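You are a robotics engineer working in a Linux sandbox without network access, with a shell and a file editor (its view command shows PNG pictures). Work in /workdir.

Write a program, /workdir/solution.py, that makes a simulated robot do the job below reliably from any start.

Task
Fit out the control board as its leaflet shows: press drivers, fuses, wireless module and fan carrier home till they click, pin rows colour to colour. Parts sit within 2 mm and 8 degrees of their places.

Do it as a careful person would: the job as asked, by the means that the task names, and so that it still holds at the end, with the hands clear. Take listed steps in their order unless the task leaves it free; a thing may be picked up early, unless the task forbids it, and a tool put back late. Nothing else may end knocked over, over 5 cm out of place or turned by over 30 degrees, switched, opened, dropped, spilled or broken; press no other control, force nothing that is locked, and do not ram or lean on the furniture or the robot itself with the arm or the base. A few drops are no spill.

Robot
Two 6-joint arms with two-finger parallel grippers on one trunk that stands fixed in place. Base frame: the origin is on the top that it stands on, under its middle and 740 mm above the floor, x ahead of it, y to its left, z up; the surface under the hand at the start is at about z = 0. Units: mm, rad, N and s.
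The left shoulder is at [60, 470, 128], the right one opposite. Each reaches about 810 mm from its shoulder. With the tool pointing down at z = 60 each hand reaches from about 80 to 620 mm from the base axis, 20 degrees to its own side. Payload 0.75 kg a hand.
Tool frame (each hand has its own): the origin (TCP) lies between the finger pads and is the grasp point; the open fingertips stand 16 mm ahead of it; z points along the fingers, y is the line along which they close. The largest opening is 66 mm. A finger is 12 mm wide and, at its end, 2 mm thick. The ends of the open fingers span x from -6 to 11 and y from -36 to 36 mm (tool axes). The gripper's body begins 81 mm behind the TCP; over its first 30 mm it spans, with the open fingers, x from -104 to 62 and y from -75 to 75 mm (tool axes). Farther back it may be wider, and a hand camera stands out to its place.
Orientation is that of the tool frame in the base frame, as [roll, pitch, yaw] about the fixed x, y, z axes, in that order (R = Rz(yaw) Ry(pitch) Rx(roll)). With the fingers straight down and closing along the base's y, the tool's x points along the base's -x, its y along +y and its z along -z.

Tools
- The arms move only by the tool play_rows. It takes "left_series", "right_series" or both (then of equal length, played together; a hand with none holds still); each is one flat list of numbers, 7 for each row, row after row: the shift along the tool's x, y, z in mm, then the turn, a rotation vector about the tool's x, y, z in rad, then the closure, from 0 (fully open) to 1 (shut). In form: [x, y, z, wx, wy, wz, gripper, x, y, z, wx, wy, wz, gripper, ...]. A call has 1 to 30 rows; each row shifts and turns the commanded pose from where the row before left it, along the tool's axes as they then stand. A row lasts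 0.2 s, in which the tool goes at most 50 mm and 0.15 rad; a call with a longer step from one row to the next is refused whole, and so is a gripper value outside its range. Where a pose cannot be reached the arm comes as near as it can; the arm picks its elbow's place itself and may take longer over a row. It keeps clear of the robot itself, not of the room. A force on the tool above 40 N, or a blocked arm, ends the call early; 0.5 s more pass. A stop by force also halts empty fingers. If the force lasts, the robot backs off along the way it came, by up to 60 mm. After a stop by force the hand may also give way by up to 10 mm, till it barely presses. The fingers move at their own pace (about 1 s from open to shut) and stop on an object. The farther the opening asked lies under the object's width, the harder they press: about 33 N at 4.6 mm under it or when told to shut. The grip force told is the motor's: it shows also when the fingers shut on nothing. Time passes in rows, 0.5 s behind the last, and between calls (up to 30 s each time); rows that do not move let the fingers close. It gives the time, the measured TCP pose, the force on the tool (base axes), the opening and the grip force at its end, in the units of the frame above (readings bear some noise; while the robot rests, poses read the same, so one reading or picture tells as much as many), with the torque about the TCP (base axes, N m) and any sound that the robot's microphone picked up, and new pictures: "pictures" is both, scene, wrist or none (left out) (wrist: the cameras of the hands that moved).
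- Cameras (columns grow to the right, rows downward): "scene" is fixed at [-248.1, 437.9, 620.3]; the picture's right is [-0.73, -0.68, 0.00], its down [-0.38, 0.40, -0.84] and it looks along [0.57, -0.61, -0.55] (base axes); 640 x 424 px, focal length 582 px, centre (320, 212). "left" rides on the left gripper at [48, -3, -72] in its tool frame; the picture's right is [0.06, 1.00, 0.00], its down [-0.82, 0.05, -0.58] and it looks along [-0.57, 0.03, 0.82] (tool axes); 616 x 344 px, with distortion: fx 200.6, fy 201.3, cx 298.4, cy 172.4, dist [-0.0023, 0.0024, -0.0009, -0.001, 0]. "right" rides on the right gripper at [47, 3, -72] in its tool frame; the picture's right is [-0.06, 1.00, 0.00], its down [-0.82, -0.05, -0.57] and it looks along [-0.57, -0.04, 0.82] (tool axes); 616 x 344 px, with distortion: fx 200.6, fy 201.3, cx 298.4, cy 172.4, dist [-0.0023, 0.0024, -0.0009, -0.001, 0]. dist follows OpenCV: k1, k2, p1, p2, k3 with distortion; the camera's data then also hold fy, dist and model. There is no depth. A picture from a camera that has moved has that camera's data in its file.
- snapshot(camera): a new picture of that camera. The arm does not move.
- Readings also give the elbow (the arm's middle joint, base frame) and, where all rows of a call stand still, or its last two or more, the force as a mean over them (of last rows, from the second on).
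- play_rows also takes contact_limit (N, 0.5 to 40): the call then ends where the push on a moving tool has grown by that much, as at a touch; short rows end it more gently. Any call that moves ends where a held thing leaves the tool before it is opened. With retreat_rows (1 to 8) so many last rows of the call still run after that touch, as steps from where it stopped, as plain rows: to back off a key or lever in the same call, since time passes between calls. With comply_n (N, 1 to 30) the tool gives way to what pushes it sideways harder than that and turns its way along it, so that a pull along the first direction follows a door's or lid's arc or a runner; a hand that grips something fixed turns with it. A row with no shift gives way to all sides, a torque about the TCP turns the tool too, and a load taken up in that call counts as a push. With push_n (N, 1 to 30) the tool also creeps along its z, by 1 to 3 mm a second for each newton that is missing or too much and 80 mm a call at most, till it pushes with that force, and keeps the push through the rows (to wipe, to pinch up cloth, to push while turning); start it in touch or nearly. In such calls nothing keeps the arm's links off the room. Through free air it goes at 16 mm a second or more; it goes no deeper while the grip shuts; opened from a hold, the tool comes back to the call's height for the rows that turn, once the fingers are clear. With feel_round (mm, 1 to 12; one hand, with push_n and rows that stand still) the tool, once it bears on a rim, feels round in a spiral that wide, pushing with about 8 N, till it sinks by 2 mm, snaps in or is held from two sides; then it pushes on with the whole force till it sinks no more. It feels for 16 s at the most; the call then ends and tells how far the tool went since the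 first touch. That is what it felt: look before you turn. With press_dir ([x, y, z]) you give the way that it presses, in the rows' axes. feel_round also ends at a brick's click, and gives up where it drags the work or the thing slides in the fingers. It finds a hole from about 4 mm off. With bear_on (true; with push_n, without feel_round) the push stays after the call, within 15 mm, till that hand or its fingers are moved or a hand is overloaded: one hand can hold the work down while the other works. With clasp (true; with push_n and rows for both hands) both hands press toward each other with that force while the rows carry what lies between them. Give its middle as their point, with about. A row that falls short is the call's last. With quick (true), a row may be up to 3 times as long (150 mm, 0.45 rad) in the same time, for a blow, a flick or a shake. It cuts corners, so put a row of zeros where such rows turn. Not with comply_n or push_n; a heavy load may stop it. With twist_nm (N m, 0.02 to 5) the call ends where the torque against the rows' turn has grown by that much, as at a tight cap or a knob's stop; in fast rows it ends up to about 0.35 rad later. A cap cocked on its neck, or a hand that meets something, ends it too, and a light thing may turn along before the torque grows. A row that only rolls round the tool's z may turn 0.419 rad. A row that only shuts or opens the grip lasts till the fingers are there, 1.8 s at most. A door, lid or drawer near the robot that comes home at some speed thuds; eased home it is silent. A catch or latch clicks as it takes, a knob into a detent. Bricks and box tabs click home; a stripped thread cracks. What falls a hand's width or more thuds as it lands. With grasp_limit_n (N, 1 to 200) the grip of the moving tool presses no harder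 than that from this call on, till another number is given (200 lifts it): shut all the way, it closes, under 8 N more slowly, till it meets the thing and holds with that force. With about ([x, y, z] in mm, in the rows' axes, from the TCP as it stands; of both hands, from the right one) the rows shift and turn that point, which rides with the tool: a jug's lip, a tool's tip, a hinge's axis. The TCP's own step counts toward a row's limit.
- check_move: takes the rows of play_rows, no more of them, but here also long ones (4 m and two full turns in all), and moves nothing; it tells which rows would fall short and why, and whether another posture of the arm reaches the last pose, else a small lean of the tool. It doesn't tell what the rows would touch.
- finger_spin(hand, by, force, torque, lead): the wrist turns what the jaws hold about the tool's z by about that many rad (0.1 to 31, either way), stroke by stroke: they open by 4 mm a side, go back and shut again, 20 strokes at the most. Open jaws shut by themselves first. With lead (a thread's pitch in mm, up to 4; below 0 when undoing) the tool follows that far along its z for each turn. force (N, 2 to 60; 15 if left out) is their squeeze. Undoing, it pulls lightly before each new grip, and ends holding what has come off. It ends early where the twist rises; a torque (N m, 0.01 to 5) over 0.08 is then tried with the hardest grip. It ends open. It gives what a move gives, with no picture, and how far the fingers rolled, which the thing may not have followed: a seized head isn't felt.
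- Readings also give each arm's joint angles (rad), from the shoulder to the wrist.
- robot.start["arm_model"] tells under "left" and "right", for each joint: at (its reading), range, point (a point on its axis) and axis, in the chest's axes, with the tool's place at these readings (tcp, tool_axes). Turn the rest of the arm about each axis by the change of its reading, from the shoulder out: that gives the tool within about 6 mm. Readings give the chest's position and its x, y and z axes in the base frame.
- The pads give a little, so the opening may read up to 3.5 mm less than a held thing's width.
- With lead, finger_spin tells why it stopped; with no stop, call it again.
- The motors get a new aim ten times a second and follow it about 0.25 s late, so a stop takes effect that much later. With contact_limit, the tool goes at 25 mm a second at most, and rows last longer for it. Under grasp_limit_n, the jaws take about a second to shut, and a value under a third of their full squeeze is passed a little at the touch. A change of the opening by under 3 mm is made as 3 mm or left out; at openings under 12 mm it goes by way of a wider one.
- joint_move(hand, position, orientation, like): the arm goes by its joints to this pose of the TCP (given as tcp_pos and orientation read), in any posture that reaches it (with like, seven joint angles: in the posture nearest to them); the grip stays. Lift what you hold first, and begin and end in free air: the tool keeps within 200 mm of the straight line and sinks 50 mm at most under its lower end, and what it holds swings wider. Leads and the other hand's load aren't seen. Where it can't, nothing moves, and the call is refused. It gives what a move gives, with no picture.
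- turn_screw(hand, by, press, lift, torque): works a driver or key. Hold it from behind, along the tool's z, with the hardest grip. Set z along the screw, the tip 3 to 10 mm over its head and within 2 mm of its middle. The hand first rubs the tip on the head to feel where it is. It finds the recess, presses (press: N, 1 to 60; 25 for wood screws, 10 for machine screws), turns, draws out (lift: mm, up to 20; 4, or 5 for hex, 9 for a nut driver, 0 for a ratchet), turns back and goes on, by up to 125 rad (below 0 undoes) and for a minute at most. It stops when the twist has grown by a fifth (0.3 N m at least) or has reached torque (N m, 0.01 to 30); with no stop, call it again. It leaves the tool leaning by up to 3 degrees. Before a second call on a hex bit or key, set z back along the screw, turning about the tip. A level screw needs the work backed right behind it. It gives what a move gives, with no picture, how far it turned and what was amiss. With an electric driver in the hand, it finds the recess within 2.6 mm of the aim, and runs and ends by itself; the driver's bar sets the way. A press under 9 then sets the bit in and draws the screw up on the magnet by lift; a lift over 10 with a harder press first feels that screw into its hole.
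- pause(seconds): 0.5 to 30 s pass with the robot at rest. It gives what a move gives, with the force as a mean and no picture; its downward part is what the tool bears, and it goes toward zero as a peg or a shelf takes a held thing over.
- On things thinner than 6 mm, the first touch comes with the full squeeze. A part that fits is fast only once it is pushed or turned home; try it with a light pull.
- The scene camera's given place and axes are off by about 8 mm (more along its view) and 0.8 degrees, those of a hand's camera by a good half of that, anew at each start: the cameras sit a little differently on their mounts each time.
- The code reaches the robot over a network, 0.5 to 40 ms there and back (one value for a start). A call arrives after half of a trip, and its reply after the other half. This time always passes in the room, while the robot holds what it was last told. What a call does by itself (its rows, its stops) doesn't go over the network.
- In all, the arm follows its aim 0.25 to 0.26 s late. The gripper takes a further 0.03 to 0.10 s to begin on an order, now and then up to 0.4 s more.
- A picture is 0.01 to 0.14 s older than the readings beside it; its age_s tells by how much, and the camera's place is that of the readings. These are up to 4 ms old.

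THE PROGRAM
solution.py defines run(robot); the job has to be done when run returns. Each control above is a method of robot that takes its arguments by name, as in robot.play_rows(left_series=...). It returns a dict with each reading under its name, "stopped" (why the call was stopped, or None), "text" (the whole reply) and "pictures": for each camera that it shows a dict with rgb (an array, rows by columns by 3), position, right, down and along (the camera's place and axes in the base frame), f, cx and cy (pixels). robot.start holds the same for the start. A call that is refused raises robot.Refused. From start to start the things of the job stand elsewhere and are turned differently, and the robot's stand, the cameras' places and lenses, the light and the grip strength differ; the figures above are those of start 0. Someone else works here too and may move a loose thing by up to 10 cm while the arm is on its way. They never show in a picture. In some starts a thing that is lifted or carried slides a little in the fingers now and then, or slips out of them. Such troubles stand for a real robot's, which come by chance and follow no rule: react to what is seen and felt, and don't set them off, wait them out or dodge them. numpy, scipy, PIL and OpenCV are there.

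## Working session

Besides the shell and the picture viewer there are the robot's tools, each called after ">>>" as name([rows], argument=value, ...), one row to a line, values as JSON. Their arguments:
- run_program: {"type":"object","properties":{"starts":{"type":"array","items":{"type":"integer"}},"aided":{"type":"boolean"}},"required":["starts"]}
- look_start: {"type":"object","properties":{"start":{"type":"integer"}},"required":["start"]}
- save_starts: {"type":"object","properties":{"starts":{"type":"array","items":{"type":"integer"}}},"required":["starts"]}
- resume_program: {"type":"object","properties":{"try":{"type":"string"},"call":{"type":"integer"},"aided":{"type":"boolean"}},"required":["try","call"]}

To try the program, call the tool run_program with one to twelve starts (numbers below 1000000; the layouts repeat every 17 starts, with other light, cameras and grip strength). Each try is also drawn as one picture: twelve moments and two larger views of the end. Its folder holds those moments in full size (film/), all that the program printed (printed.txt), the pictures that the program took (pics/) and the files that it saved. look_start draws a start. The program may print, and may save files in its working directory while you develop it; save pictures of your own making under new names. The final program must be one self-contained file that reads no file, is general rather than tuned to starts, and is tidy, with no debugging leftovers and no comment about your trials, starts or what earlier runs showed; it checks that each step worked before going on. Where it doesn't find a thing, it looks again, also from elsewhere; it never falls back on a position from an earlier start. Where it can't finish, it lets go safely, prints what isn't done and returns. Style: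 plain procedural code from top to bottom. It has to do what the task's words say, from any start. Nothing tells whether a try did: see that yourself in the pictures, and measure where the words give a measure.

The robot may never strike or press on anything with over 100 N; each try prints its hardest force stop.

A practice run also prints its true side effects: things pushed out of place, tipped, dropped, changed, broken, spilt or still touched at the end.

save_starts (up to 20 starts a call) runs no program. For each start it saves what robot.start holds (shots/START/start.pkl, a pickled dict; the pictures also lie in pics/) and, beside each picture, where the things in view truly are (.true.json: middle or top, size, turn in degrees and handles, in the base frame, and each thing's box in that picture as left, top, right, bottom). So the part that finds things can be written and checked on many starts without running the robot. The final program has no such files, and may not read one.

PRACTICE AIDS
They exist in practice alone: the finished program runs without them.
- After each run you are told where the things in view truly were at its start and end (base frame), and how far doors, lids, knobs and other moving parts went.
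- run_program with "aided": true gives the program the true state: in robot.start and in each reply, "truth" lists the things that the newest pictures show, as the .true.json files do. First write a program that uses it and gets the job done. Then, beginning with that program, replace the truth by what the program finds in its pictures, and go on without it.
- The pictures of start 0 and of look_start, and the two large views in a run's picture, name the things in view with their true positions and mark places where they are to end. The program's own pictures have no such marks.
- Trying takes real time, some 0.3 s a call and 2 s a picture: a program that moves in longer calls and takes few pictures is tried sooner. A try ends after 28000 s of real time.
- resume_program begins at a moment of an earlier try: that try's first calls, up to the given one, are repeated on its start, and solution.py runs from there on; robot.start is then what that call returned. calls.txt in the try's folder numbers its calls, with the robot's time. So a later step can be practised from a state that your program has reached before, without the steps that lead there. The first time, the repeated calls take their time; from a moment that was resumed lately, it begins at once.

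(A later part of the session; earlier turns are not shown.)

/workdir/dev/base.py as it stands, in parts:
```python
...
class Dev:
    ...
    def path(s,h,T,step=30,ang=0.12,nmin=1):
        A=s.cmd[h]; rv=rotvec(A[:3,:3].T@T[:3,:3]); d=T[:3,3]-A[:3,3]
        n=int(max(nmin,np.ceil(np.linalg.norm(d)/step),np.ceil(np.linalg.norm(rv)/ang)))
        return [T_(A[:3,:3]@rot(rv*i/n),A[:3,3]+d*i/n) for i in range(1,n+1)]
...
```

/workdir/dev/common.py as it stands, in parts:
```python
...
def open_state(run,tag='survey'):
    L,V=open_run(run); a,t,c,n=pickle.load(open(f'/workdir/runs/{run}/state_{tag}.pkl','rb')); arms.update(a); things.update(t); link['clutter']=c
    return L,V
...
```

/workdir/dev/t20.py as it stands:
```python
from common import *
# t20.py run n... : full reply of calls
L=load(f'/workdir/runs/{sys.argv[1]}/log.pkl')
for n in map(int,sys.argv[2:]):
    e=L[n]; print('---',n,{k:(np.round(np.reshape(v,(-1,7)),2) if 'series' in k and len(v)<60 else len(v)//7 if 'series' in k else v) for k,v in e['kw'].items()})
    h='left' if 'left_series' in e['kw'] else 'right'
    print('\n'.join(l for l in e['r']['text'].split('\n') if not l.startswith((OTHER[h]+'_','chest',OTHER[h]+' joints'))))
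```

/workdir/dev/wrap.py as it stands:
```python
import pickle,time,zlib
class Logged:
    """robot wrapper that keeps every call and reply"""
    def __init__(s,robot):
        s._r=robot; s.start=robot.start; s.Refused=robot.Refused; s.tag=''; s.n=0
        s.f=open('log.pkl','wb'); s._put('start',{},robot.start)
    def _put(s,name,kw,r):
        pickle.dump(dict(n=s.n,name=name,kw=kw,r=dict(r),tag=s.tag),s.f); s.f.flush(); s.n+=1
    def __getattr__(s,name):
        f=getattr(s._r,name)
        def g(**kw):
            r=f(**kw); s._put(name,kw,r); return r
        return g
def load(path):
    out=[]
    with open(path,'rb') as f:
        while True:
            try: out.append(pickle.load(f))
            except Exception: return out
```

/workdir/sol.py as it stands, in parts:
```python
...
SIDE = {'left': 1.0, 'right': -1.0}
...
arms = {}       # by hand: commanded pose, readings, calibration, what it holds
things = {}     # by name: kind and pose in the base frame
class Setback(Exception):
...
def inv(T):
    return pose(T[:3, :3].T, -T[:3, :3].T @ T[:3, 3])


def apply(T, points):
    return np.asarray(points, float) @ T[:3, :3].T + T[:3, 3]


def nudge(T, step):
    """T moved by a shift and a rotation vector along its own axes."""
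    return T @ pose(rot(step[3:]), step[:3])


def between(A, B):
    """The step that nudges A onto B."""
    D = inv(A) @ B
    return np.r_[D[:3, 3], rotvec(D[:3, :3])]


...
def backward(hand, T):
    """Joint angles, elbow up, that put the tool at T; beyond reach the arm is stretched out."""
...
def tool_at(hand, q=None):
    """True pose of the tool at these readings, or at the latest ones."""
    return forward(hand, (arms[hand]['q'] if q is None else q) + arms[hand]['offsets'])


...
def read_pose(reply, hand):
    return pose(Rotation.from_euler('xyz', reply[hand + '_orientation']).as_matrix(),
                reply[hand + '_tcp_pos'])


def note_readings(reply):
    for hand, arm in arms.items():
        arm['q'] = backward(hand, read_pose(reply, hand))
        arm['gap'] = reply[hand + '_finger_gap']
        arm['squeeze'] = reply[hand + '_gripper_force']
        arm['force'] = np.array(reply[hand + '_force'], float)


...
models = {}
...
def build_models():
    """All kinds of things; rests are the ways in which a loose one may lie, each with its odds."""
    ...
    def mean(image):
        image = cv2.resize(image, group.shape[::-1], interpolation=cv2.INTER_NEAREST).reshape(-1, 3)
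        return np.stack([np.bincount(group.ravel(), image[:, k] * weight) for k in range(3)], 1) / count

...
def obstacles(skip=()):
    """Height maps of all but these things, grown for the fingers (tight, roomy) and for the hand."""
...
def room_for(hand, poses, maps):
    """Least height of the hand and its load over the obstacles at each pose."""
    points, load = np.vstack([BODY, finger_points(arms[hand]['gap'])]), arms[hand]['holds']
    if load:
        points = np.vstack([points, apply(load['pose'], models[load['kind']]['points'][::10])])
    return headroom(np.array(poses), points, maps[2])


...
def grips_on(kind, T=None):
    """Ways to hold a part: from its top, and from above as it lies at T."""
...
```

```bash
cd /workdir/dev; cat t19.py; python t19.py 024_start22 164 176; python t20.py 024_start22 171
```

```text
from common import *
# t19.py run a b : per call: hand, tcp, tool z, gap, nearest true thing to the fingertips
run,a,b=sys.argv[1],int(sys.argv[2]),int(sys.argv[3])
L=load(f'/workdir/runs/{run}/log.pkl')
for e in L[a:b+1]:
    r=e['r']; hs=[h for h in SIDE if h+'_series' in e['kw']]
    if not hs: continue
    h=hs[0]; T=read_pose(r,h); tip=apply(T,[3,0,16]); tr=[x for x in r.get('truth') or [] if 'centre' in x]
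    tr.sort(key=lambda x:np.linalg.norm(np.array(x['centre'])-tip))
    ex=[l[:90] for l in r['text'].split('\n') if not l.startswith(('left','right','chest','time','stops so'))]
    print(e['n'],h[0],len(e['kw'][h+'_series'])//7,'P' if e['kw'].get('pictures','none')!='none' else '-',e['kw'].get('push_n',''),tip.round().astype(int),T[:3,2].round(2),'g%.1f'%r[h+'_finger_gap'],'F%.0f'%r[h+'_force'][2],[(x['name'][-18:],[int(c) for c in x['centre']],int(x.get('yaw',0)),x.get('tilt')) for x in tr[:1]],*ex)
164 r 4 P  [180 -17  75] [ 0.76  0.5  -0.42] g23.2 F3 [('gold motor driver', [186, -1, 64], 38, 65)]
165 r 4 -  [193  -6  68] [ 0.76  0.5  -0.42] g23.2 F4 [('gold motor driver', [186, -1, 64], 39, 65)]
166 r 1 -  [194  -5  68] [ 0.76  0.5  -0.42] g9.2 F3 [('gold motor driver', [186, -1, 64], 39, 65)]
167 l 1 -  [183  -5  52] [-0.41 -0.37 -0.84] g28.1 F-1 [('gold motor driver', [186, -1, 63], 39, 65)]
168 l 5 P  [199   8  82] [-0.41 -0.37 -0.84] g28.1 F-8 [('gold motor driver', [186, -1, 63], 39, 64)]
170 l 10 -  [202 329 184] [ 0.05 -0.02 -1.  ] g28.1 F4 [('cover nut', [281, 428, 97], -90, 0)]
171 r 19 P  [ 299 -181   58] [-0.04 -0.01 -1.  ] g9.2 F-7 [('gold motor driver', [298, -177, 57], -89, 2)] heard: pop
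172 r 4 P  [ 300 -181   45] [-0.03 -0.01 -1.  ] g9.2 F5 [('gold motor driver', [299, -177, 44], -89, 2)]
173 r 2 -  [ 300 -180   41] [-0.03 -0.01 -1.  ] g9.2 F5 [('gold motor driver', [299, -176, 39], -89, 2)]
174 r 1 -  [ 300 -181   39] [-0.03 -0.01 -1.  ] g9.2 F6 [('gold motor driver', [299, -177, 37], -89, 2)]
175 r 1 -  [ 300 -181   38] [-0.03 -0.01 -1.  ] g9.2 F5 [('gold motor driver', [299, -177, 36], -89, 2)]
176 r 1 -  [ 300 -181   37] [-0.03 -0.01 -1.  ] g9.2 F6 [('gold motor driver', [299, -177, 36], -89, 2)]
--- 171 {'right_series': 19, 'pictures': 'wrist'}
time: 413.3
right_tcp_pos: [296.4, -181.1, 74.4]
right_orientation: [3.131, 0.039, -0.012]
right_force: [-1.6, 0.6, -7.0]
right_moment: [0.14, -0.23, 0.06]
right_finger_gap: 9.2
right_gripper_force: 32.5
right_joint angles: [0.874, 0.185, 0.0, 1.864, 0.024, 1.126, -2.269]
right_elbow: [133.1, -382.9, 412.2]
right joints allow a turn about the tool's z of: [5.236, -0.698]
heard: pop
```

```bash
cd /workdir/dev; cat common.py | head -40; cat > t42.py <<'EOF'
from common import *
# t42.py run n : commanded path of a call, from the reading before it
run,n=sys.argv[1],int(sys.argv[2])
L=load(f'/workdir/runs/{run}/log.pkl')
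e=[x for x in L if x['n']==n][0]; p=[x for x in L if x['n']==n-1][0]
h=[h for h in SIDE if h+'_series' in e['kw']][0]
T=read_pose(p['r'],h)
for row in np.array(e['kw'][h+'_series']).reshape(-1,7):
    T=nudge(T,row[:6]); print(apply(T,[3,0,16]).round(), T[:3,2].round(2), backward(h,T).round(2))
print([(x['name'],x.get('centre')) for x in e['r']['truth'] if 'driver' in x['name'] or 'board' in x['name']])
EOF
python t42.py 024_start22 171; grep -n "driver E" -A22 ../runs/024_start22/dev.txt | head -60
```

```text
import sys; sys.path[:0]=['/workdir','/workdir/dev']
import sol
from sol import *
import pickle,types,time,os,json
from wrap import load
np.set_printoptions(precision=2,suppress=True,linewidth=170)
RUNS=['007_start0','007_start3']+['008_start%d'%s for s in(4,5,6,8,9,13,14,16)]
def tile(ims,cols,name):
    h=max(i.shape[0] for i in ims); w=max(i.shape[1] for i in ims)
    ims=[cv2.copyMakeBorder(np.ascontiguousarray(i),0,h-i.shape[0],0,w-i.shape[1],cv2.BORDER_CONSTANT) for i in ims]
    while len(ims)%cols: ims.append(np.zeros_like(ims[0]))
    cv2.imwrite(name,np.vstack([np.hstack(ims[i:i+cols]) for i in range(0,len(ims),cols)]))
def open_run(run):
    L=load(f'/workdir/runs/{run}/log.pkl'); begin(types.SimpleNamespace(start=L[0]['r'])); V=[]
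    for e in L[1:]:
        if 'left_tcp_pos' in e['r']: note_readings(e['r'])
        for h in e['r'].get('pictures') or {}:
            if h in SIDE: v=view_from(e['r'],h); v['tag']=e['tag']; v['n']=e['n']; V.append(v)
    return L,V
def overlay(view,model,T,sc=3,pad=10,win=None,label=''):
    win=window(view,model,T,pad) if win is None else win
    if win[2]-win[0]<2 or win[3]-win[1]<2: return np.zeros((10,10,3),np.uint8)
    lab,z=render(view,model,T,win,sc)
    im=cv2.resize(np.ascontiguousarray(view['rgb'][win[1]:win[3],win[0]:win[2],::-1]),None,fx=sc,fy=sc,interpolation=cv2.INTER_CUBIC)
    e=np.zeros(lab.shape,bool); e[:,:-1]|=lab[:,1:]!=lab[:,:-1]; e[:-1]|=lab[1:]!=lab[:-1]
    im[e]=(im[e]*0.45+np.array([255,255,0])*0.55).astype(np.uint8); im=np.ascontiguousarray(im[::-1,::-1])
    cv2.putText(im,label,(2,12),0,0.4,(0,255,255),1); return im
def open_state(run,tag='survey'):
    L,V=open_run(run); a,t,c,n=pickle.load(open(f'/workdir/runs/{run}/state_{tag}.pkl','rb')); arms.update(a); things.update(t); link['clutter']=c
    return L,V
def jac(hand,q):
    T=forward(hand,q); R=T[:3,:3]; cols=[]
    for k in range(6):
        s=between(T,forward(hand,q+1e-5*np.eye(6)[k]))/1e-5; cols.append(np.r_[R@s[:3]/1000,R@s[3:]])
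    return np.array(cols).T
def open_resumed(run,state):
    L=load(f'/workdir/runs/{run}/log.pkl'); a,t,c,n=pickle.load(open(state,'rb')); arms.update(a); things.clear(); things.update(t); link.update(clutter=c,random=np.random.default_rng(0)); V=[]
    for e in L[1:]:
        if 'left_tcp_pos' in e['r']: note_readings(e['r'])
        for h in e['r'].get('pictures') or {}:
[216. -19.  67.] [ 0.79  0.42 -0.45] [ 1.61  0.35  2.07 -1.56  0.93 -2.37]
[236. -35.  66.] [ 0.81  0.33 -0.49] [ 1.56  0.34  2.05 -1.47  0.94 -2.36]
[254. -51.  65.] [ 0.81  0.25 -0.53] [ 1.52  0.33  2.04 -1.37  0.95 -2.36]
[268. -68.  63.] [ 0.81  0.17 -0.57] [ 1.48  0.32  2.03 -1.28  0.96 -2.35]
[281. -84.  61.] [ 0.79  0.09 -0.61] [ 1.43  0.3   2.02 -1.19  0.97 -2.35]
[ 291. -101.   58.] [ 0.76  0.02 -0.65] [ 1.39  0.29  2.   -1.09  0.98 -2.34]
[ 298. -116.   56.] [ 0.72 -0.04 -0.7 ] [ 1.34  0.28  1.99 -1.    1.   -2.34]
[ 303. -130.   54.] [ 0.66 -0.09 -0.74] [ 1.3   0.27  1.98 -0.91  1.01 -2.33]
[ 307. -143.   52.] [ 0.61 -0.14 -0.78] [ 1.26  0.26  1.97 -0.81  1.02 -2.33]
[ 309. -154.   50.] [ 0.54 -0.17 -0.82] [ 1.21  0.25  1.95 -0.72  1.03 -2.32]
[ 309. -163.   49.] [ 0.47 -0.19 -0.86] [ 1.17  0.24  1.94 -0.62  1.04 -2.31]
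[ 309. -171.   49.] [ 0.4  -0.19 -0.9 ] [ 1.13  0.22  1.93 -0.53  1.06 -2.31]
[ 308. -177.   49.] [ 0.32 -0.19 -0.93] [ 1.08  0.21  1.92 -0.44  1.07 -2.3 ]
[ 306. -181.   51.] [ 0.25 -0.17 -0.95] [ 1.04  0.2   1.91 -0.34  1.08 -2.3 ]
[ 305. -183.   54.] [ 0.17 -0.14 -0.98] [ 1.    0.19  1.89 -0.25  1.09 -2.29]
[ 303. -183.   58.] [ 0.1  -0.1  -0.99] [ 0.95  0.18  1.88 -0.16  1.11 -2.28]
[ 303. -182.   64.] [ 0.04 -0.05 -1.  ] [ 0.91  0.17  1.87 -0.06  1.12 -2.28]
[ 302. -179.   71.] [-0.02  0.02 -1.  ] [ 0.87  0.16  1.86  0.03  1.13 -2.27]
[ 302. -179.   71.] [-0.02  0.02 -1.  ] [ 0.87  0.16  1.86  0.03  1.13 -2.27]
[('blue motor driver', [299.0, -76.0, 25.0]), ('blue motor driver', [300.0, -110.0, 27.0]), ('blue motor driver', [302.0, -191.0, 24.0]), ('gold motor driver', [298.0, -177.0, 57.0]), ('board leaflet', [546.0, -166.0, 133.0])]
14:   driver E [350.78 -22.06   7.86] tilt 101 q 0.53
15-   10 A fuse [ 399.28 -120.6     2.53] tilt 90 q 0.71
16-   driver X [ 352.91 -177.08    7.55] tilt 101 q 0.52
17-   driver Y [174.02  37.94   7.63] tilt 101 q 0.50
18-   driver Z [ 237.19 -212.17   11.71] tilt 101 q 0.43
19-   wireless module [391.65 213.38   8.76] tilt 0 q 0.30
20-   20 A fuse [ 155.13 -165.44    2.76] tilt 90 q 0.09
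21-   grip right pass 0 2.0 5 [-0.  0. -1.] [ 360. -174.   20.]
22-   relocate driver X [  0.4  -0.9   0.3   0.5   1.5 174.8] 0.44
23-   grip right pass 0 2.2 5 [-0.03  0.07 -1.  ] [ 359. -175.   21.]
24-   relocate driver X [   0.8   -0.3    0.2    0.    -0.  -175.5] 0.53
25-   at [-1.51 -0.08 -0.68  0.01  0.   -0.  ] [2.9 2.  3. ]
26-   gap right 19.0 20.3 33.3 [2.5 2.3 5.9]
27-   set down right [180. -27.   9.] [-0.02 -0.01 -1.  ]
28-   relocate driver X [ 0.2  0.1  0.   8.9 -0.4 -4.3] 0.54
29-   grip left pass 0 2.0 5 [-0.04  0.06 -1.  ] [182. -27.  20.]
30-   relocate driver X [-1.4  0.1 -0.6 -9.1  0.4  4.3] 0.51
31-   grip left pass 0 2.2 5 [-0.  0. -1.] [183. -27.  20.]
32-   relocate driver X [ 0.7  0.2  0.5 -0.   0.3  0. ] 0.54
33-   grip left pass 0 2.0 5 [-0.  0. -1.] [182. -27.  19.]
34-   relocate driver X [-0.4 -0.1 -0.2  0.1 -0.3 -0. ] 0.57
35-   at [ 0.46  0.26 -0.39  0.01  0.01 -0.  ] [ 0.8 -4.2  4.2]
36-   gap left 19.0 20.3 32.9 [ 2.3 -7.9  8.7]
--
100:== driver E 0 call 147 cpu 54
101-   grip left pass 0 2.4 5 [ 0.  0. -1.] [355. -28.  20.]
102:   relocate driver E [ 0.6  0.1 -0.2  0.2 -0.7  0.1] 0.58
103-   grip left pass 0 2.5 5 [ 0.  0. -1.] [355. -28.  20.]
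104:   relocate driver E [-0.2 -0.1  0.2 -0.   0.3  0. ] 0.6
105-   grip left pass 0 2.5 5 [ 0.  0. -1.] [355. -28.  20.]
106:   relocate driver E [-0.   0.   0.2  0.  -0.2 -0. ] 0.6
107-   at [ 2.34 -0.05 -1.04 -0.   -0.    0.  ] [ 0.   0.9 18.7]
108-   gap left 19.2 20.3 33.0 [ 2.  -8.7 17.3]
109-   load left [-2.1  0.8 -0.9] [-1.8  0.6  3.1] own 927 flipped -135 gap 19.2
110-   offered [-1.21  0.27 -0.37]
111-   gap right 9.2 11.2 33.0 [-1.6 -5.3  2.9]
112-   load right [ 0.2 -0.1  0.7] [-0.7  0.5  1.2] own 286 flipped -133 gap 9.2
113-   HEARD ['heard: pop']
114-   load right [-0.2 -0.3  0.6] [ 0.6  0.7 -0.8] own 222 flipped -27 gap 9.2
115-   board [-0.35 -0.18 -0.19  0.02  0.    0.06]
116-   load right [-0.  -0.2  0.5] [ 0.8 -0.1 -1.3] own 353 flipped -14 gap 9.2
117-   board [-0.42 -0.09 -0.08  0.03 -0.01  0.1 ]
118-   over [ 0.69  1.85  9.4   0.39 -0.15  0.06]
119-   push 20 ['h: [-1.0, 2.4, -2.5]'] [-3.   1.2  9.3] 9.2
120-   STOPPED right stopped in row 1 (right hand): the force on the tool changed by as much as was asked; the commanded pose now lies on the row's line, as far along as the tool got 9.2 [-0.5  0.4  1.7]
121-   eased [-0.5  0.4  1.7]
122-   now [-0.58  5.49  6.22  0.22  0.53  0.29]
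123-   load right [-0.3  0.1  0.2] [ 0.6  1.1 -1.2] own 364 flipped -125 gap 9.2
124-   board [-0.34 -0.09 -0.07  0.02  0.    0.05]
125-   board [-0.45  0.03 -0.18  0.02 -0.01  0.07]
126-   over [ 0.63  1.51  6.51  0.46 -0.2  -0.19]
127-   HEARD ['heard: snap']
128-   STOPPED right stopped in row 5 (right hand): it sank and bears again, or is held from two sides; the commanded pose is now the measured one 9.2 [-0.3 -0.3  1.9]
```

```bash
cd /workdir/dev; cat > t43.py <<'EOF'
from common import *
run='024_start22'
build_models()
L,V=open_state(run,'147')
p=[x for x in L if x['n']==170][0]; e=[x for x in L if x['n']==171][0]
note_readings(p['r']); q0=arms['right']['q']; note_readings(e['r']); q1=arms['right']['q']
things.pop('driver E')
g=[g for g in grips_on('gold')][0]
arms['right']['holds']=dict(kind='gold',pose=inv(g['tool']))
maps=obstacles()
print([(k,t['pose'][:3,3].round()) for k,t in things.items()])
for q in np.linspace(q0,q1,20):
    T=tool_at('right',q); P=apply(T@inv(g['tool']),models['gold']['points'])
    print(apply(T,[3,0,16]).round(), P[:,2].min().round(1), room_for('right',[T],maps).round(1), room_for('right',[T],[0,0,maps[0]]).round(1))
EOF
python t43.py; ls ../runs/024_start22/ | head -30
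```

```text
[('board', array([ 283., -125.,    0.])), ('tray', array([281., 110.,   0.])), ('leaflet', array([ 457., -172.,   -0.])), ('second leaflet', array([486., 481.,  -0.])), ('extruder', array([284., 476.,   0.])), ('fan carrier', array([ 295., -352.,    8.])), ('10 A fuse', array([ 402., -121.,    3.])), ('wireless module', array([392., 213.,   8.])), ('20 A fuse', array([ 152., -166.,    3.])), ('driver X', array([300., -74.,  21.])), ('driver Y', array([ 300., -108.,   21.])), ('driver Z', array([ 301., -142.,   21.]))]
[185.  -1.  65.] 52.2 [-309.4] [38.3]
[207. -15.  64.] 51.6 [-7.8] [42.1]
[227. -29.  63.] 49.9 [43.6] [43.6]
[244. -44.  61.] 47.6 [27.6] [43.1]
[259. -60.  59.] 44.9 [25.] [26.5]
[271. -75.  56.] 41.9 [5.1] [30.8]
[282. -90.  54.] 38.9 [2.1] [11.]
[ 290. -105.   51.] 35.8 [-0.8] [-0.8]
[ 296. -119.   48.] 32.9 [-3.7] [-1.1]
[ 301. -132.   46.] 30.2 [-6.3] [-6.3]
[ 304. -143.   44.] 28.0 [-8.6] [-8.6]
[ 305. -153.   42.] 26.2 [-10.4] [-8.9]
[ 306. -161.   41.] 25.2 [-11.5] [5.1]
[ 305. -168.   40.] 24.9 [-9.4] [4.9]
[ 304. -173.   41.] 25.5 [-2.7] [5.5]
[ 303. -177.   42.] 27.2 [7.1] [7.2]
[ 302. -179.   44.] 30.0 [9.9] [9.9]
[ 300. -179.   48.] 33.6 [13.9] [13.9]
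[ 300. -178.   53.] 38.4 [19.2] [19.2]
[ 300. -176.   59.] 44.5 [25.3] [25.3]
calls.txt
cases.pkl
dev.txt
film
film.png
log.pkl
pics
printed.txt
solution.py
state_103.pkl
state_147.pkl
state_202.pkl
state_22.pkl
state_245.pkl
state_296.pkl
state_330.pkl
state_389.pkl
state_415.pkl
state_436.pkl
state_457.pkl
state_544.pkl
state_567.pkl
state_591.pkl
state_76.pkl
```

```bash
cd /workdir; cat runs/024_start19/printed.txt | head -20; grep -n "== wireless module 0" -A125 runs/024_start19/dev.txt | cut -c1-170
```

```text
163:== wireless module 0 call 254 cpu 68
164-   grip right seat 1 5.2 5 [ 0.4   0.25 -0.88] [421.  95.  23.]
165-   relocate wireless module [ 11.3   6.6   6.7 -25.3 -72.6 -27.4] -0.6
166-wireless module: the wireless module is not where it was
167-== wireless module 1 call 257 cpu 68
168-   carrier [ 389. -300.] 0.77 0.75
169-   carrier [ 453. -212.] 0.5 0.17
170-   carrier [ 388. -320.] 0.45 0.49
171-   carrier [ 393. -518.] 0.34 0.43
172-   carrier [321. 350.] 0.28 -0.09
173-   grip right seat 1 3.9 5 [ 0.39  0.26 -0.88] [475.  44.  26.]
174-   relocate wireless module [-0.6  0.9  0.3 -0.1 -0.1  1.4] 0.43
175-   grip right seat 1 3.9 5 [ 0.38  0.27 -0.88] [477.  44.  26.]
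176-   relocate wireless module [ 0.5 -0.1  0.1  0.  -0.  -0.3] 0.42
177-   at [ 1.87 -0.91  1.65  0.01  0.02 -0.  ] [ -6.9 -10.7  -0.2]
178-   gap right 19.4 20.2 29.0 [ -8.5 -12.6  -0.3]
179-   load right [ 0.7 -0.1 -0.9] [ 0.2  0.3 -0.6] own 309 flipped -57 gap 19.4
180-wireless module: it sits badly in the fingers
181-   set down right [235.   0.   6.] [ 0.46  0.   -0.89]
182-   relocate wireless module [ 0.7  0.3 -0.1  0.   0.   0.7] 0.45
183-== wireless module 2 call 287 cpu 78
184-   carrier [ 388. -301.] 0.76 0.76
185-   carrier [ 390. -298.] 0.48 0.65
186-   carrier [ 390. -314.] 0.44 0.45
187-   carrier [319. 352.] 0.3 -0.21
188-   carrier [ 434. -507.] 0.27 0.42
189-   grip right seat 1 0.0 5 [ 0.  0. -1.] [233.  -1.  24.]
190-   relocate wireless module [-0.6 -0.6 -1.1  0.1  0.1  0.6] 0.32
191-   grip right seat 1 0.1 5 [ 0.  0. -1.] [234.  -0.  23.]
192-   relocate wireless module [-0.1 -0.  -0.1 -0.1  0.1  0.7] 0.38
193-   at [ 0.59  0.01  0.23  0.01  0.01 -0.  ] [ -4.4 -13.3   0.5]
194-   gap right 19.4 20.2 28.9 [-0.6 -1.6  2.8]
195-   load right [-0.3 -0.1 -0.3] [0. 1. 0.] own 745 flipped -260 gap 19.4
196-   load right [-0.1 -0.2  0.2] [ 0.2  0.7 -0.4] own 787 flipped -235 gap 19.4
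197-   board [-0.19  0.16  0.49 -0.09 -0.1   0.29]
198-   load right [-0.1 -0.1  0.2] [ 0.2  0.5 -0.4] own 693 flipped -233 gap 19.4
199-   board [-0.44  0.13  0.03 -0.1  -0.1   0.27]
200-   over [0.29 0.35 7.31 0.15 0.06 0.05]
201-   STOPPED right stopped in row 5 (right hand): it sank and bears again, or is held from two sides; the commanded pose is now the measured one 19.4 [-2.5 -1.3 -1.6]
202-   push 20 ['h: [-1.4, 0.1, -5.0]'] [-2.5 -1.3 -1.6] 19.4
203-   now [-0.99  0.34  2.27  0.54 -0.42  0.13]
204-   push 25 [] [-10.1 -12.8  27.5] 19.4
205-   STOPPED right stopped in row 1 (right hand): the force on the tool changed by as much as was asked; the commanded pose now lies on the row's line, as far along as 
206-   eased [-4.1 -4.3 -1.2]
207-   now [-0.83  0.58  1.25  0.91 -0.67  0.03]
208-   load right [ 0.9  0.1 -3.9] [  0.3 -12.3  -0.6] own 618 flipped -260 gap 19.4
209-wireless module: it sits badly in the fingers
210-   set down right [235.   0.   6.] [-0.2   0.01 -0.98]
211-   relocate wireless module [-0.1 -0.5 -0.1 -0.   0.  -0.4] 0.48
212-== wireless module 3 call 335 cpu 91
213-   carrier [ 388. -300.] 0.66 0.73
214-   carrier [ 338. -391.] 0.45 0.01
215-   carrier [ 435. -288.] 0.4 0.01
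216-   carrier [ 346. -528.] 0.37 0.54
217-   carrier [323. 352.] 0.36 -0.21
218-   grip right seat 1 0.0 5 [ 0.  0. -1.] [239.  -1.  24.]
219-   relocate wireless module [-0.5  0.4 -0.7 -0.   0.1  0.3] 0.3
220-   grip right seat 1 0.0 5 [ 0. -0. -1.] [239.  -0.  23.]
221-   relocate wireless module [-0.3 -0.1 -0.1 -0.   0.1  0.5] 0.3
222-   at [-0.63  0.44  0.49 -0.    0.   -0.  ] [-2.1 -2.7  1.9]
223-   gap right 19.4 20.2 29.5 [-0.2 -0.4  3.6]
224-   load right [ 0.1  0.  -0. ] [ 0.1 -0.4  0.1] own 730 flipped -263 gap 19.4
225-   load right [-0.  -0.1  0.3] [-0.   0.8 -0.1] own 762 flipped -243 gap 19.4
226-   board [-0.14 -0.04  0.4  -0.07 -0.09  0.21]
227-   load right [-0.  -0.2  0.3] [ 0.1  0.8 -0.4] own 717 flipped -216 gap 19.4
228-   board [ 0.01  0.22  0.44 -0.09 -0.11  0.27]
229-   over [0.81 0.34 6.95 0.27 0.04 0.03]
230-   STOPPED right stopped in row 5 (right hand): it sank and bears again, or is held from two sides; the commanded pose is now the measured one 19.4 [-2.6 -3.2 -2.3]
231-   push 20 [': [-1.4, -0.1, -4.8]'] [-2.6 -3.2 -2.3] 19.4
232-   now [-0.22  0.5   2.01  0.59 -0.27  0.04]
233-   push 25 [] [-7.6 -9.2 27.1] 19.4
234-   STOPPED right stopped in row 1 (right hand): the force on the tool changed by as much as was asked; the commanded pose now lies on the row's line, as far along as 
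235-   eased [-4.1 -5.1 -2.3]
236-   now [-0.38  0.37  1.7   0.78 -0.42  0.04]
237-   load right [ 0.1 -0.1 -2.3] [  0.1 -12.4  -0.9] own 635 flipped -300 gap 19.4
238-wireless module: it sits badly in the fingers
239-   set down right [235.   0.   6.] [-0.19  0.12 -0.97]
240-   relocate wireless module [-0.8 -0.3 -0.1  0.  -0.  -0.1] 0.46
241-== wireless module 4 call 384 cpu 103
242-   carrier [ 388. -300.] 0.78 0.77
243-   carrier [ 392. -293.] 0.56 0.43
244-   carrier [ 327. -390.] 0.46 0.13
245-   carrier [ 276. -509.] 0.37 0.61
246-   carrier [ 162. -452.] 0.31 0.36
247-   grip right seat 1 0.0 5 [ 0. -0. -1.] [238.  -3.  24.]
248-   relocate wireless module [-0.7  0.5 -0.5  0.  -0.1 -1.1] 0.3
249-   grip right seat 1 0.0 5 [ 0. -0. -1.] [237.  -2.  23.]
250-   relocate wireless module [ 0.1  0.1 -0.1 -0.   0.1  0.3] 0.31
251-   at [ 0.37  0.64 -0.17  0.01 -0.    0.  ] [ -4.1 -10.8  -1.5]
252-   gap right 12.5 20.2 28.9 [ -5.3 -12.5  -0.6]
253-wireless module: the grip missed
254-== wireless module 5 call 408 cpu 112
255-   carrier [ 472. -217.] 0.41 0.06
256-   carrier [ 245. -511.] 0.35 0.54
257-   carrier [ 342. -495.] 0.34 0.58
258-   carrier [332. 248.] 0.32 -0.36
259-   grip right seat 1 0.0 5 [ 0.  0. -1.] [238.  -2.  24.]
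260-   relocate wireless module [-0.7  0.5 -0.7 -0.  -0.1  0.3] 0.26
261-   grip right seat 1 0.0 5 [ 0. -0. -1.] [238.  -1.  23.]
262-   relocate wireless module [-0.4 -0.1 -0.1  0.  -0.  -0.1] 0.28
263-   at [ 0.92 -0.84  1.31  0.01  0.   -0.  ] [-2.6 -6.1  0.8]
264-   gap right 19.4 20.2 29.0 [ -4.3 -10.1  -0.3]
265-   load right [ 0.4 -0.1 -0.6] [ 0.2  0.2 -0.4] own 736 flipped -237 gap 19.4
266-   load right [-0.  -0.2  0.2] [ 0.4  0.2 -0.7] own 754 flipped -224 gap 19.4
267-   board [-0.27  0.21  0.25 -0.08 -0.09  0.25]
268-   load right [ 0.  -0.1  0.1] [ 0.5  0.3 -0.9] own 691 flipped -221 gap 19.4
269-   board [-0.39  0.13  0.31 -0.07 -0.09  0.2 ]
270-   over [-0.25  2.62  7.47  0.34  0.16 -0.01]
271-   HEARD ['heard: snap']
272-   STOPPED right stopped in row 5 (right hand): it sank and bears again, or is held from two sides; the commanded pose is now the measured one 19.4 [0.3 0.1 1.8]
273-   push 20 [': [-0.1, -2.2, -7.1]'] [0.3 0.1 1.8] 19.4
274-   now [-0.75  0.63 -0.67  1.22  0.64  0.01]
275-== fan carrier 0 call 444 cpu 124
276-   grip right move 1 1.0 5 [ 0.01 -0.   -1.  ] [ 341. -494.   60.]
277-   relocate fan carrier [-46.5   1.6   6.   -3.2 -10.7   0.3] 0.54
278-fan carrier: no way to grip the fan carrier
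279-== fan carrier 1 call 446 cpu 125
280-fan carrier: no way to grip the fan carrier
281-== fan carrier 2 call 446 cpu 125
282-   carrier [ 388. -300.] 0.78 0.76
283-   carrier [ 417. -289.] 0.51 0.33
284-   carrier [ 392. -321.] 0.46 0.34
285-   carrier [ 435. -504.] 0.4 0.58
286-   carrier [ 346. -515.] 0.29 0.5
287-   grip right seat 0 0.0 5 [ 0.02 -0.01 -1.  ] [ 389. -297.   58.]
288-   relocate fan carrier [ 0.4  0.1 -0.4  0.2 -1.1 -0.1] 0.72
```

```bash
cd /workdir/dev; cat t36.py; python t36.py wireless 024_start19 | cut -c1-220; python t19.py 024_start19 398 408 | cut -c1-200
```

```text
from common import *
# truth of the part around each push
for run in sys.argv[2:]:
    L=load(f'/workdir/runs/{run}/log.pkl'); w=sys.argv[1]
    for e in L:
        if 'push_n' in e['kw'] and w in e['tag']:
            f=lambda k:[([int(c) for c in x['centre']],int(x['yaw']),x.get('tilt')) for x in L[k]['r'].get('truth') or [] if w in x['name']]
            print(run[4:],e['n'],e['kw']['push_n'],f(e['n']-1),'->',f(e['n']),(e['r']['stopped'] or '')[30:75],'SNAP' if 'snap' in e['r']['text'] else '')
start19 321 20 [([306, -173, 27], -89, 1)] -> [([305, -172, 24], -89, 13)]  it sank and bears again, or is held from two 
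start19 322 25 [([305, -172, 24], -89, 13)] -> [([305, -172, 24], -90, 13)]  
start19 369 20 [([307, -173, 28], -90, 0)] -> [([306, -172, 25], -89, 15)]  it sank and bears again, or is held from two 
start19 370 25 [([306, -172, 25], -89, 15)] -> [([306, -172, 25], -89, 15)]  
start19 442 20 [([306, -170, 28], -90, 1)] -> [([305, -172, 21], -90, 0)]  it sank and bears again, or is held from two SNAP
398 r 13 P  [235   0  70] [-0.01  0.   -1.  ] g30.0 F-1 [('wireless module', [233, 1, 7], -120, 0)]
399 r 3 P  [233  -1  32] [-0.01  0.   -1.  ] g30.0 F3 [('wireless module', [233, 1, 7], -120, 0)]
400 r 5 -  [233  -3   5] [-0.01 -0.01 -1.  ] g30.0 F4 [('wireless module', [233, 1, 7], -120, 0)]
401 r 1 -  [234  -2   3] [-0.01 -0.   -1.  ] g30.0 F3 [('wireless module', [233, 1, 7], -120, 0)]
402 r 1 -  [233  -2   2] [-0.01 -0.   -1.  ] g30.0 F2 [('wireless module', [233, 1, 7], -120, 0)]
403 r 1 -  [234  -1   4] [-0.01  0.   -1.  ] g30.0 F-1 [('wireless module', [233, 1, 7], -120, 0)]
404 r 1 -  [233  -1   5] [-0.01 -0.   -1.  ] g30.0 F-2 [('wireless module', [233, 1, 7], -120, 0)]
405 r 1 -  [234   0   8] [-0.01 -0.   -1.  ] g12.5 F-1 [('wireless module', [234, 1, 8], -120, 0)]
406 r 1 -  [233   0   8] [-0.02 -0.   -1.  ] g28.5 F0 [('wireless module', [234, 2, 7], -120, 0)]
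407 r 6 -  [233   0  48] [-0.02 -0.01 -1.  ] g28.5 F-6 [('wireless module', [234, 2, 7], -120, 0)]
408 r 12 -  [ 194 -330  183] [-0.    0.03 -1.  ] g28.5 F2 [('fan carrier', [386, -299, 24], -124, 0)]
```

View /workdir/runs/024_start19/film.png

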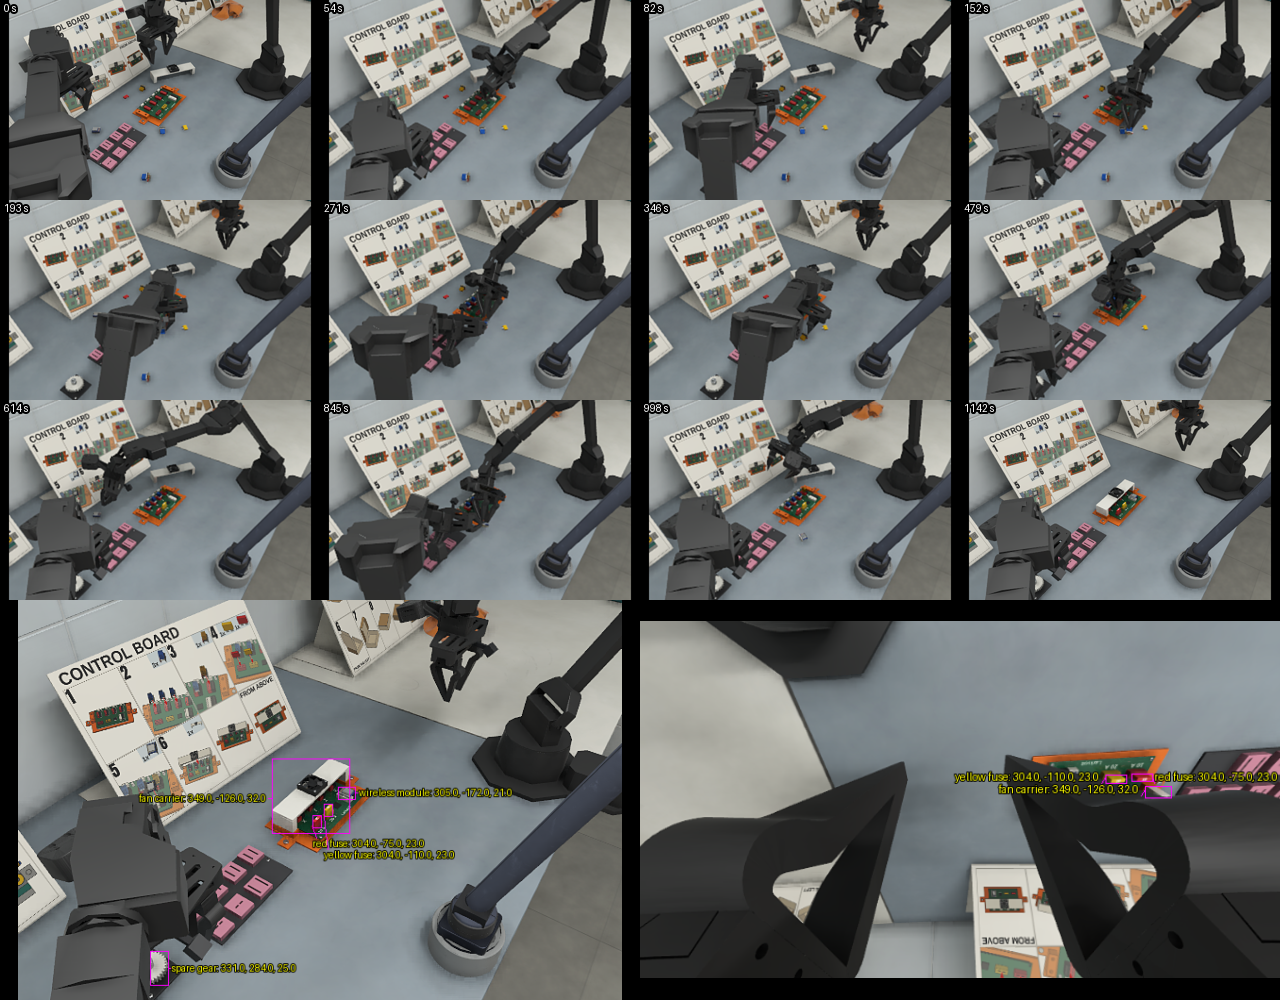

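```bash
cd /workdir/dev; cat t37.py; python t37.py 022 023 024 | tail -70 | cut -c1-200; python - <<'EOF'
from common import *
L=load('/workdir/runs/024_start19/log.pkl')
for e in L[399:407]:
    r=e['r']; print(e['n'],r['time'],r['right_joint angles'],r['right_tcp_pos'],r['right_force'],np.array(e['kw']['right_series']).reshape(-1,7)[:,:3].sum(0))
EOF
```

```text
import sys,re,glob,os,numpy as np
np.set_printoptions(precision=2,suppress=True,linewidth=170)
rows=[]
for d in sorted(sum([glob.glob(f'/workdir/runs/{r}_start*') for r in sys.argv[1:]],[])):
    f=d+'/dev.txt'; f=f if os.path.exists(f) else d+'/printed.txt'
    L=open(f).read().split('\n'); name=''
    for i,l in enumerate(L):
        if l.startswith('=='): name=l[3:].split(' call')[0]
        s=re.sub(r'\s+',' ',l.strip())
        if s.startswith('gap right'): ax=s.split()[3]
        if s.startswith('over'):
            o=np.array(s[6:-1].split(),float); k=i+1; blk=[]
            while L[k].startswith(('   HEARD','   STOPPED','   push','   now','   eased')): blk.append(L[k]); k+=1
            ok=any('snap' in b for b in blk); p25=any('push 25' in b for b in blk)
            kind=[w for w in('driver','fuse','module','carrier') if w in name][0]
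            rows.append((kind,ax,ok,p25,o))
            if (not ok or p25) and kind!='module': print(d.split('/')[-1],name,ax,o,'ok' if ok else 'FAIL','p25'*p25,[re.sub(r'\s+',' ',b) for b in blk if 'now' in b or 'push 20' in b])
for key in sorted({r[:2] for r in rows}):
    R=[r for r in rows if r[:2]==key]; O=np.array([r[4] for r in R])
    print(key,len(R),'ok',sum(r[2] for r in R),'mean',O.mean(0),'sd',O.std(0),'max',abs(O[:,:2]).max(0))
024_start19 20 A fuse 0 4.85 [ 0.19 -0.64  7.39  0.14 -0.17 -0.15] ok p25 [" push 20 [': [-0.1, -3.2, -4.1]'] [-5.8 2. 10.3] 4.2", " STOPPED right stopped in row 1 (right hand): the force on the tool 
024_start22 driver E 0 11.2 [ 0.69  1.85  9.4   0.39 -0.15  0.06] FAIL  [" push 20 ['h: [-1.0, 2.4, -2.5]'] [-3. 1.2 9.3] 9.2", " STOPPED right stopped in row 1 (right hand): the force on the tool cha
024_start22 fan carrier 0 39.8 [-1.04 -0.81 13.32 -0.6   0.47  0.17] FAIL  [" push 20 ['h: [-0.1, 2.4, -2.2]'] [ 8.1 14.2 11.3] 39.1", " STOPPED right stopped in row 1 (right hand): the force on the t
024_start22 fan carrier 0 39.8 [-1.14 -0.36 14.42 -0.67  0.71  0.04] FAIL  [" push 20 ['h: [-1.9, 2.6, -2.1]'] [ 7.9 13.8 10. ] 39.1", " STOPPED right stopped in row 1 (right hand): the force on the t
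024_start22 fan carrier 0 39.8 [ 0.28 -1.38 13.44 -0.75  0.43 -0.13] FAIL  [" push 20 ['ch: [1.4, 0.1, -1.1]'] [ 3.6 18.6 10.2] 39.1", " STOPPED right stopped in row 1 (right hand): the force on the t
024_start22 fan carrier 0 39.8 [-0.14 -1.15 13.83 -0.65  0.58  0.69] FAIL  [' STOPPED right stopped in row 5 (right hand): it sank and bears again, or is held from two sides; the commanded pose is now
024_start22 fan carrier 4 39.8 [-0.18 -1.68 13.29 -0.54  0.14  0.05] FAIL  [" push 20 ['ch: [0.5, 3.0, -4.3]'] [-5.1 -7.3 11.6] 39.1", " STOPPED right stopped in row 1 (right hand): the force on the t
024_start22 fan carrier 4 39.8 [ 0.17 -1.55 14.39 -0.86  0.41  0.16] FAIL  [" push 20 ['h: [-0.4, 1.9, -2.0]'] [ -8.1 -10.2 11.5] 39.1", " STOPPED right stopped in row 1 (right hand): the force on the
024_start22 fan carrier 4 39.8 [-0.3  -1.19 13.88 -0.57  0.44 -0.  ] FAIL  [" push 20 ['h: [-0.5, 1.5, -1.6]'] [-0.8 -0.7 8.4] 39.1", " STOPPED right stopped in row 1 (right hand): the force on the to
024_start22 fan carrier 4 39.8 [-0.42 -1.02 13.48 -0.9   0.52  0.56] FAIL  [" push 20 ['ch: [1.3, 0.8, -1.4]'] [-0.5 -1.3 9.7] 39.1", " STOPPED right stopped in row 1 (right hand): the force on the to
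024_start22 fan carrier 4 39.8 [ 0.07 -1.79 13.27 -0.78  0.28 -0.42] FAIL  [' STOPPED right stopped in row 5 (right hand): it sank and bears again, or is held from two sides; the commanded pose is now
('carrier', '39.8') 14 ok 5 mean [-0.29 -0.76 11.97 -0.44  0.29  0.1 ] sd [0.4  0.72 2.36 0.39 0.26 0.28] max [1.14 1.79]
('driver', '11.2') 25 ok 24 mean [ 0.19  0.28  7.16  0.15 -0.12 -0.03] sd [0.47 0.52 0.56 0.23 0.17 0.15] max [1.12 1.85]
('fuse', '4.85') 12 ok 12 mean [-0.07 -0.12  7.33  0.02 -0.02 -0.06] sd [0.44 0.54 0.37 0.24 0.14 0.09] max [0.79 1.18]
('module', '20.2') 8 ok 6 mean [ 0.31  0.64  7.11  0.22 -0.06  0.05] sd [0.4  0.81 0.34 0.19 0.13 0.14] max [0.81 2.62]
399 952.7 [1.204, 0.59, 0.0, 1.309, 0.016, 1.246, 1.655] [236.0, -2.6, 47.8] [1.0, 1.7, 3.4] [ 2.82 -3.95 42.02]
400 955.4 [1.206, 0.625, 0.0, 1.344, 0.01, 1.183, 1.651] [236.0, -3.8, 20.9] [1.4, 2.6, 3.5] [-2.94  0.25 27.41]
401 956.2 [1.206, 0.625, 0.0, 1.347, 0.009, 1.175, 1.651] [236.4, -3.6, 19.3] [-0.3, -1.7, 3.4] [0.03 0.93 0.04]
402 956.9 [1.206, 0.628, 0.0, 1.347, 0.012, 1.173, 1.648] [236.4, -3.1, 18.3] [0.0, 2.3, 2.0] [ 0.43  2.31 -3.42]
403 957.7 [1.204, 0.628, 0.0, 1.342, 0.012, 1.173, 1.648] [236.7, -1.9, 19.5] [-4.0, -10.7, -1.0] [ 0.23  0.98 -2.58]
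404 958.4 [1.204, 0.628, 0.0, 1.337, 0.014, 1.185, 1.653] [236.4, -2.0, 21.0] [-4.1, -10.8, -1.5] [-0.04 -0.65 -1.06]
405 959.6 [1.204, 0.628, 0.0, 1.326, 0.014, 1.196, 1.651] [236.8, -1.5, 23.5] [-5.3, -12.5, -0.6] [ 0.  0. -0.]
406 960.5 [1.203, 0.628, 0.0, 1.326, 0.021, 1.196, 1.646] [236.4, -1.1, 23.5] [-2.9, -6.3, 0.5] [ 0. -0. -0.]
```

```bash
cd /workdir/dev; cat > t44.py <<'EOF'
from common import *
import glob
# creep of the tool while the fingers close, and the lead of the aim
rows=[]
for d in sorted(sum([glob.glob(f'/workdir/runs/{r}_start*') for r in sys.argv[1:]],[])):
    if not os.path.exists(d+'/log.pkl'): continue
    L=load(d+'/log.pkl')
    for p,e in zip(L[1:],L[2:]):
        for h in SIDE:
            s=e['kw'].get(h+'_series')
            if s is not None and len(s)==7 and s[6]==1 and p['r'].get(h+'_finger_gap',0)>e['r'][h+'_finger_gap']+3:
                A,B=read_pose(p['r'],h),read_pose(e['r'],h); dq=backward(h,B)-backward(h,A)
                k=0
                while len(L[p['n']-k]['kw'].get(h+'_series',[]))==7: k+=1
                rows.append(np.r_[between(A,B)[:3],k])
                if np.linalg.norm(rows[-1][:3])>1.5: print(d[-11:],e['n'],h,rows[-1],(dq*1000).round(),p['r'][h+'_force'],e['r'][h+'_finger_gap'])
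    del L
R=np.array(rows); print(len(R))
for k in range(5): print(k,(R[:,3]==k).sum(),np.abs(R[R[:,3]==k,:3]).mean(0))
EOF
python t44.py 022 024
```

```text
024_start19 405 right [-0.11  0.6  -2.51  4.  ] [-0. -0. -9.  0. 11. -0.] [-4.1, -10.8, -1.5] 12.5
024_start19 429 right [ 0.04  1.42 -1.31  4.  ] [-0.  2. -8. -0.  4.  0.] [-2.6, -6.1, 0.8] 19.4
024_start22 52 left [0.16 0.46 1.58 2.  ] [ 1. -0.  7. -0. -8. -4.] [0.8, -4.2, 4.2] 19.0
024_start22 89 right [-0.97  0.05  1.23  0.  ] [  4.   1.   0.   6. -12.  -7.] [-3.6, -7.4, 3.1] 9.4
024_start22 159 left [-2.6  -4.62 -0.18  4.  ] [  6.  -5.  10.   6. -22.   1.] [0.0, 0.9, 18.7] 19.2
024_start22 265 left [-1.88  0.5   0.25  4.  ] [ 3.  1. -0.  3.  0. -2.] [0.3, 7.8, 1.5] 17.8
024_start22 588 right [-0.05 -0.04  1.51  0.  ] [ 1.  5. -0. -0.  0.  1.] [2.4, -1.1, 5.3] 0.0
024_start25 36 right [-0.43  0.69  1.28  0.  ] [  1.   5.  -4.   4.   1. -12.] [-4.5, -8.7, 2.8] 9.1
024_start25 146 left [-0.74  2.72  0.21  1.  ] [-3. -0.  1. -5.  2.  3.] [1.1, -8.4, 10.2] 17.8
024_start26 167 right [ 1.25 -1.19  1.57  4.  ] [ 3.  3. -2. -5.  6.  5.] [0.9, -8.3, 4.5] 4.3
024_start29 164 right [ 1.59  0.71 -0.59  3.  ] [-2. -0. -1.  4. 11. -2.] [-1.9, -1.5, 2.8] 9.2
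024_start29 225 left [-2.11 -1.14  0.05  2.  ] [  3.  -0.   0.  -1. -10.   1.] [-10.5, 7.3, 20.7] 18.0
024_start29 236 right [ 1.34  1.86 -0.25  4.  ] [-0.  1. -6. -1.  9. -3.] [-4.2, -2.9, 1.4] 8.2
024_start32 47 left [-0.06  1.42 -0.62  4.  ] [-0. -0. -2.  1. 10. -0.] [0.3, -2.2, 0.7] 19.0
024_start32 218 left [0.49 4.06 0.26 4.  ] [ -6.   1.   1. -13.   0.   8.] [-1.7, -2.3, 5.7] 17.8
024_start32 228 right [ 1.04 -0.76  1.3   4.  ] [ 3.  1.  2.  2. -1. -3.] [1.1, -6.4, 1.8] 4.2
107
0 35 [0.29 0.42 0.57]
1 9 [0.43 0.67 0.41]
2 9 [0.58 0.63 0.47]
3 15 [0.48 0.53 0.29]
4 39 [0.43 0.69 0.33]
```

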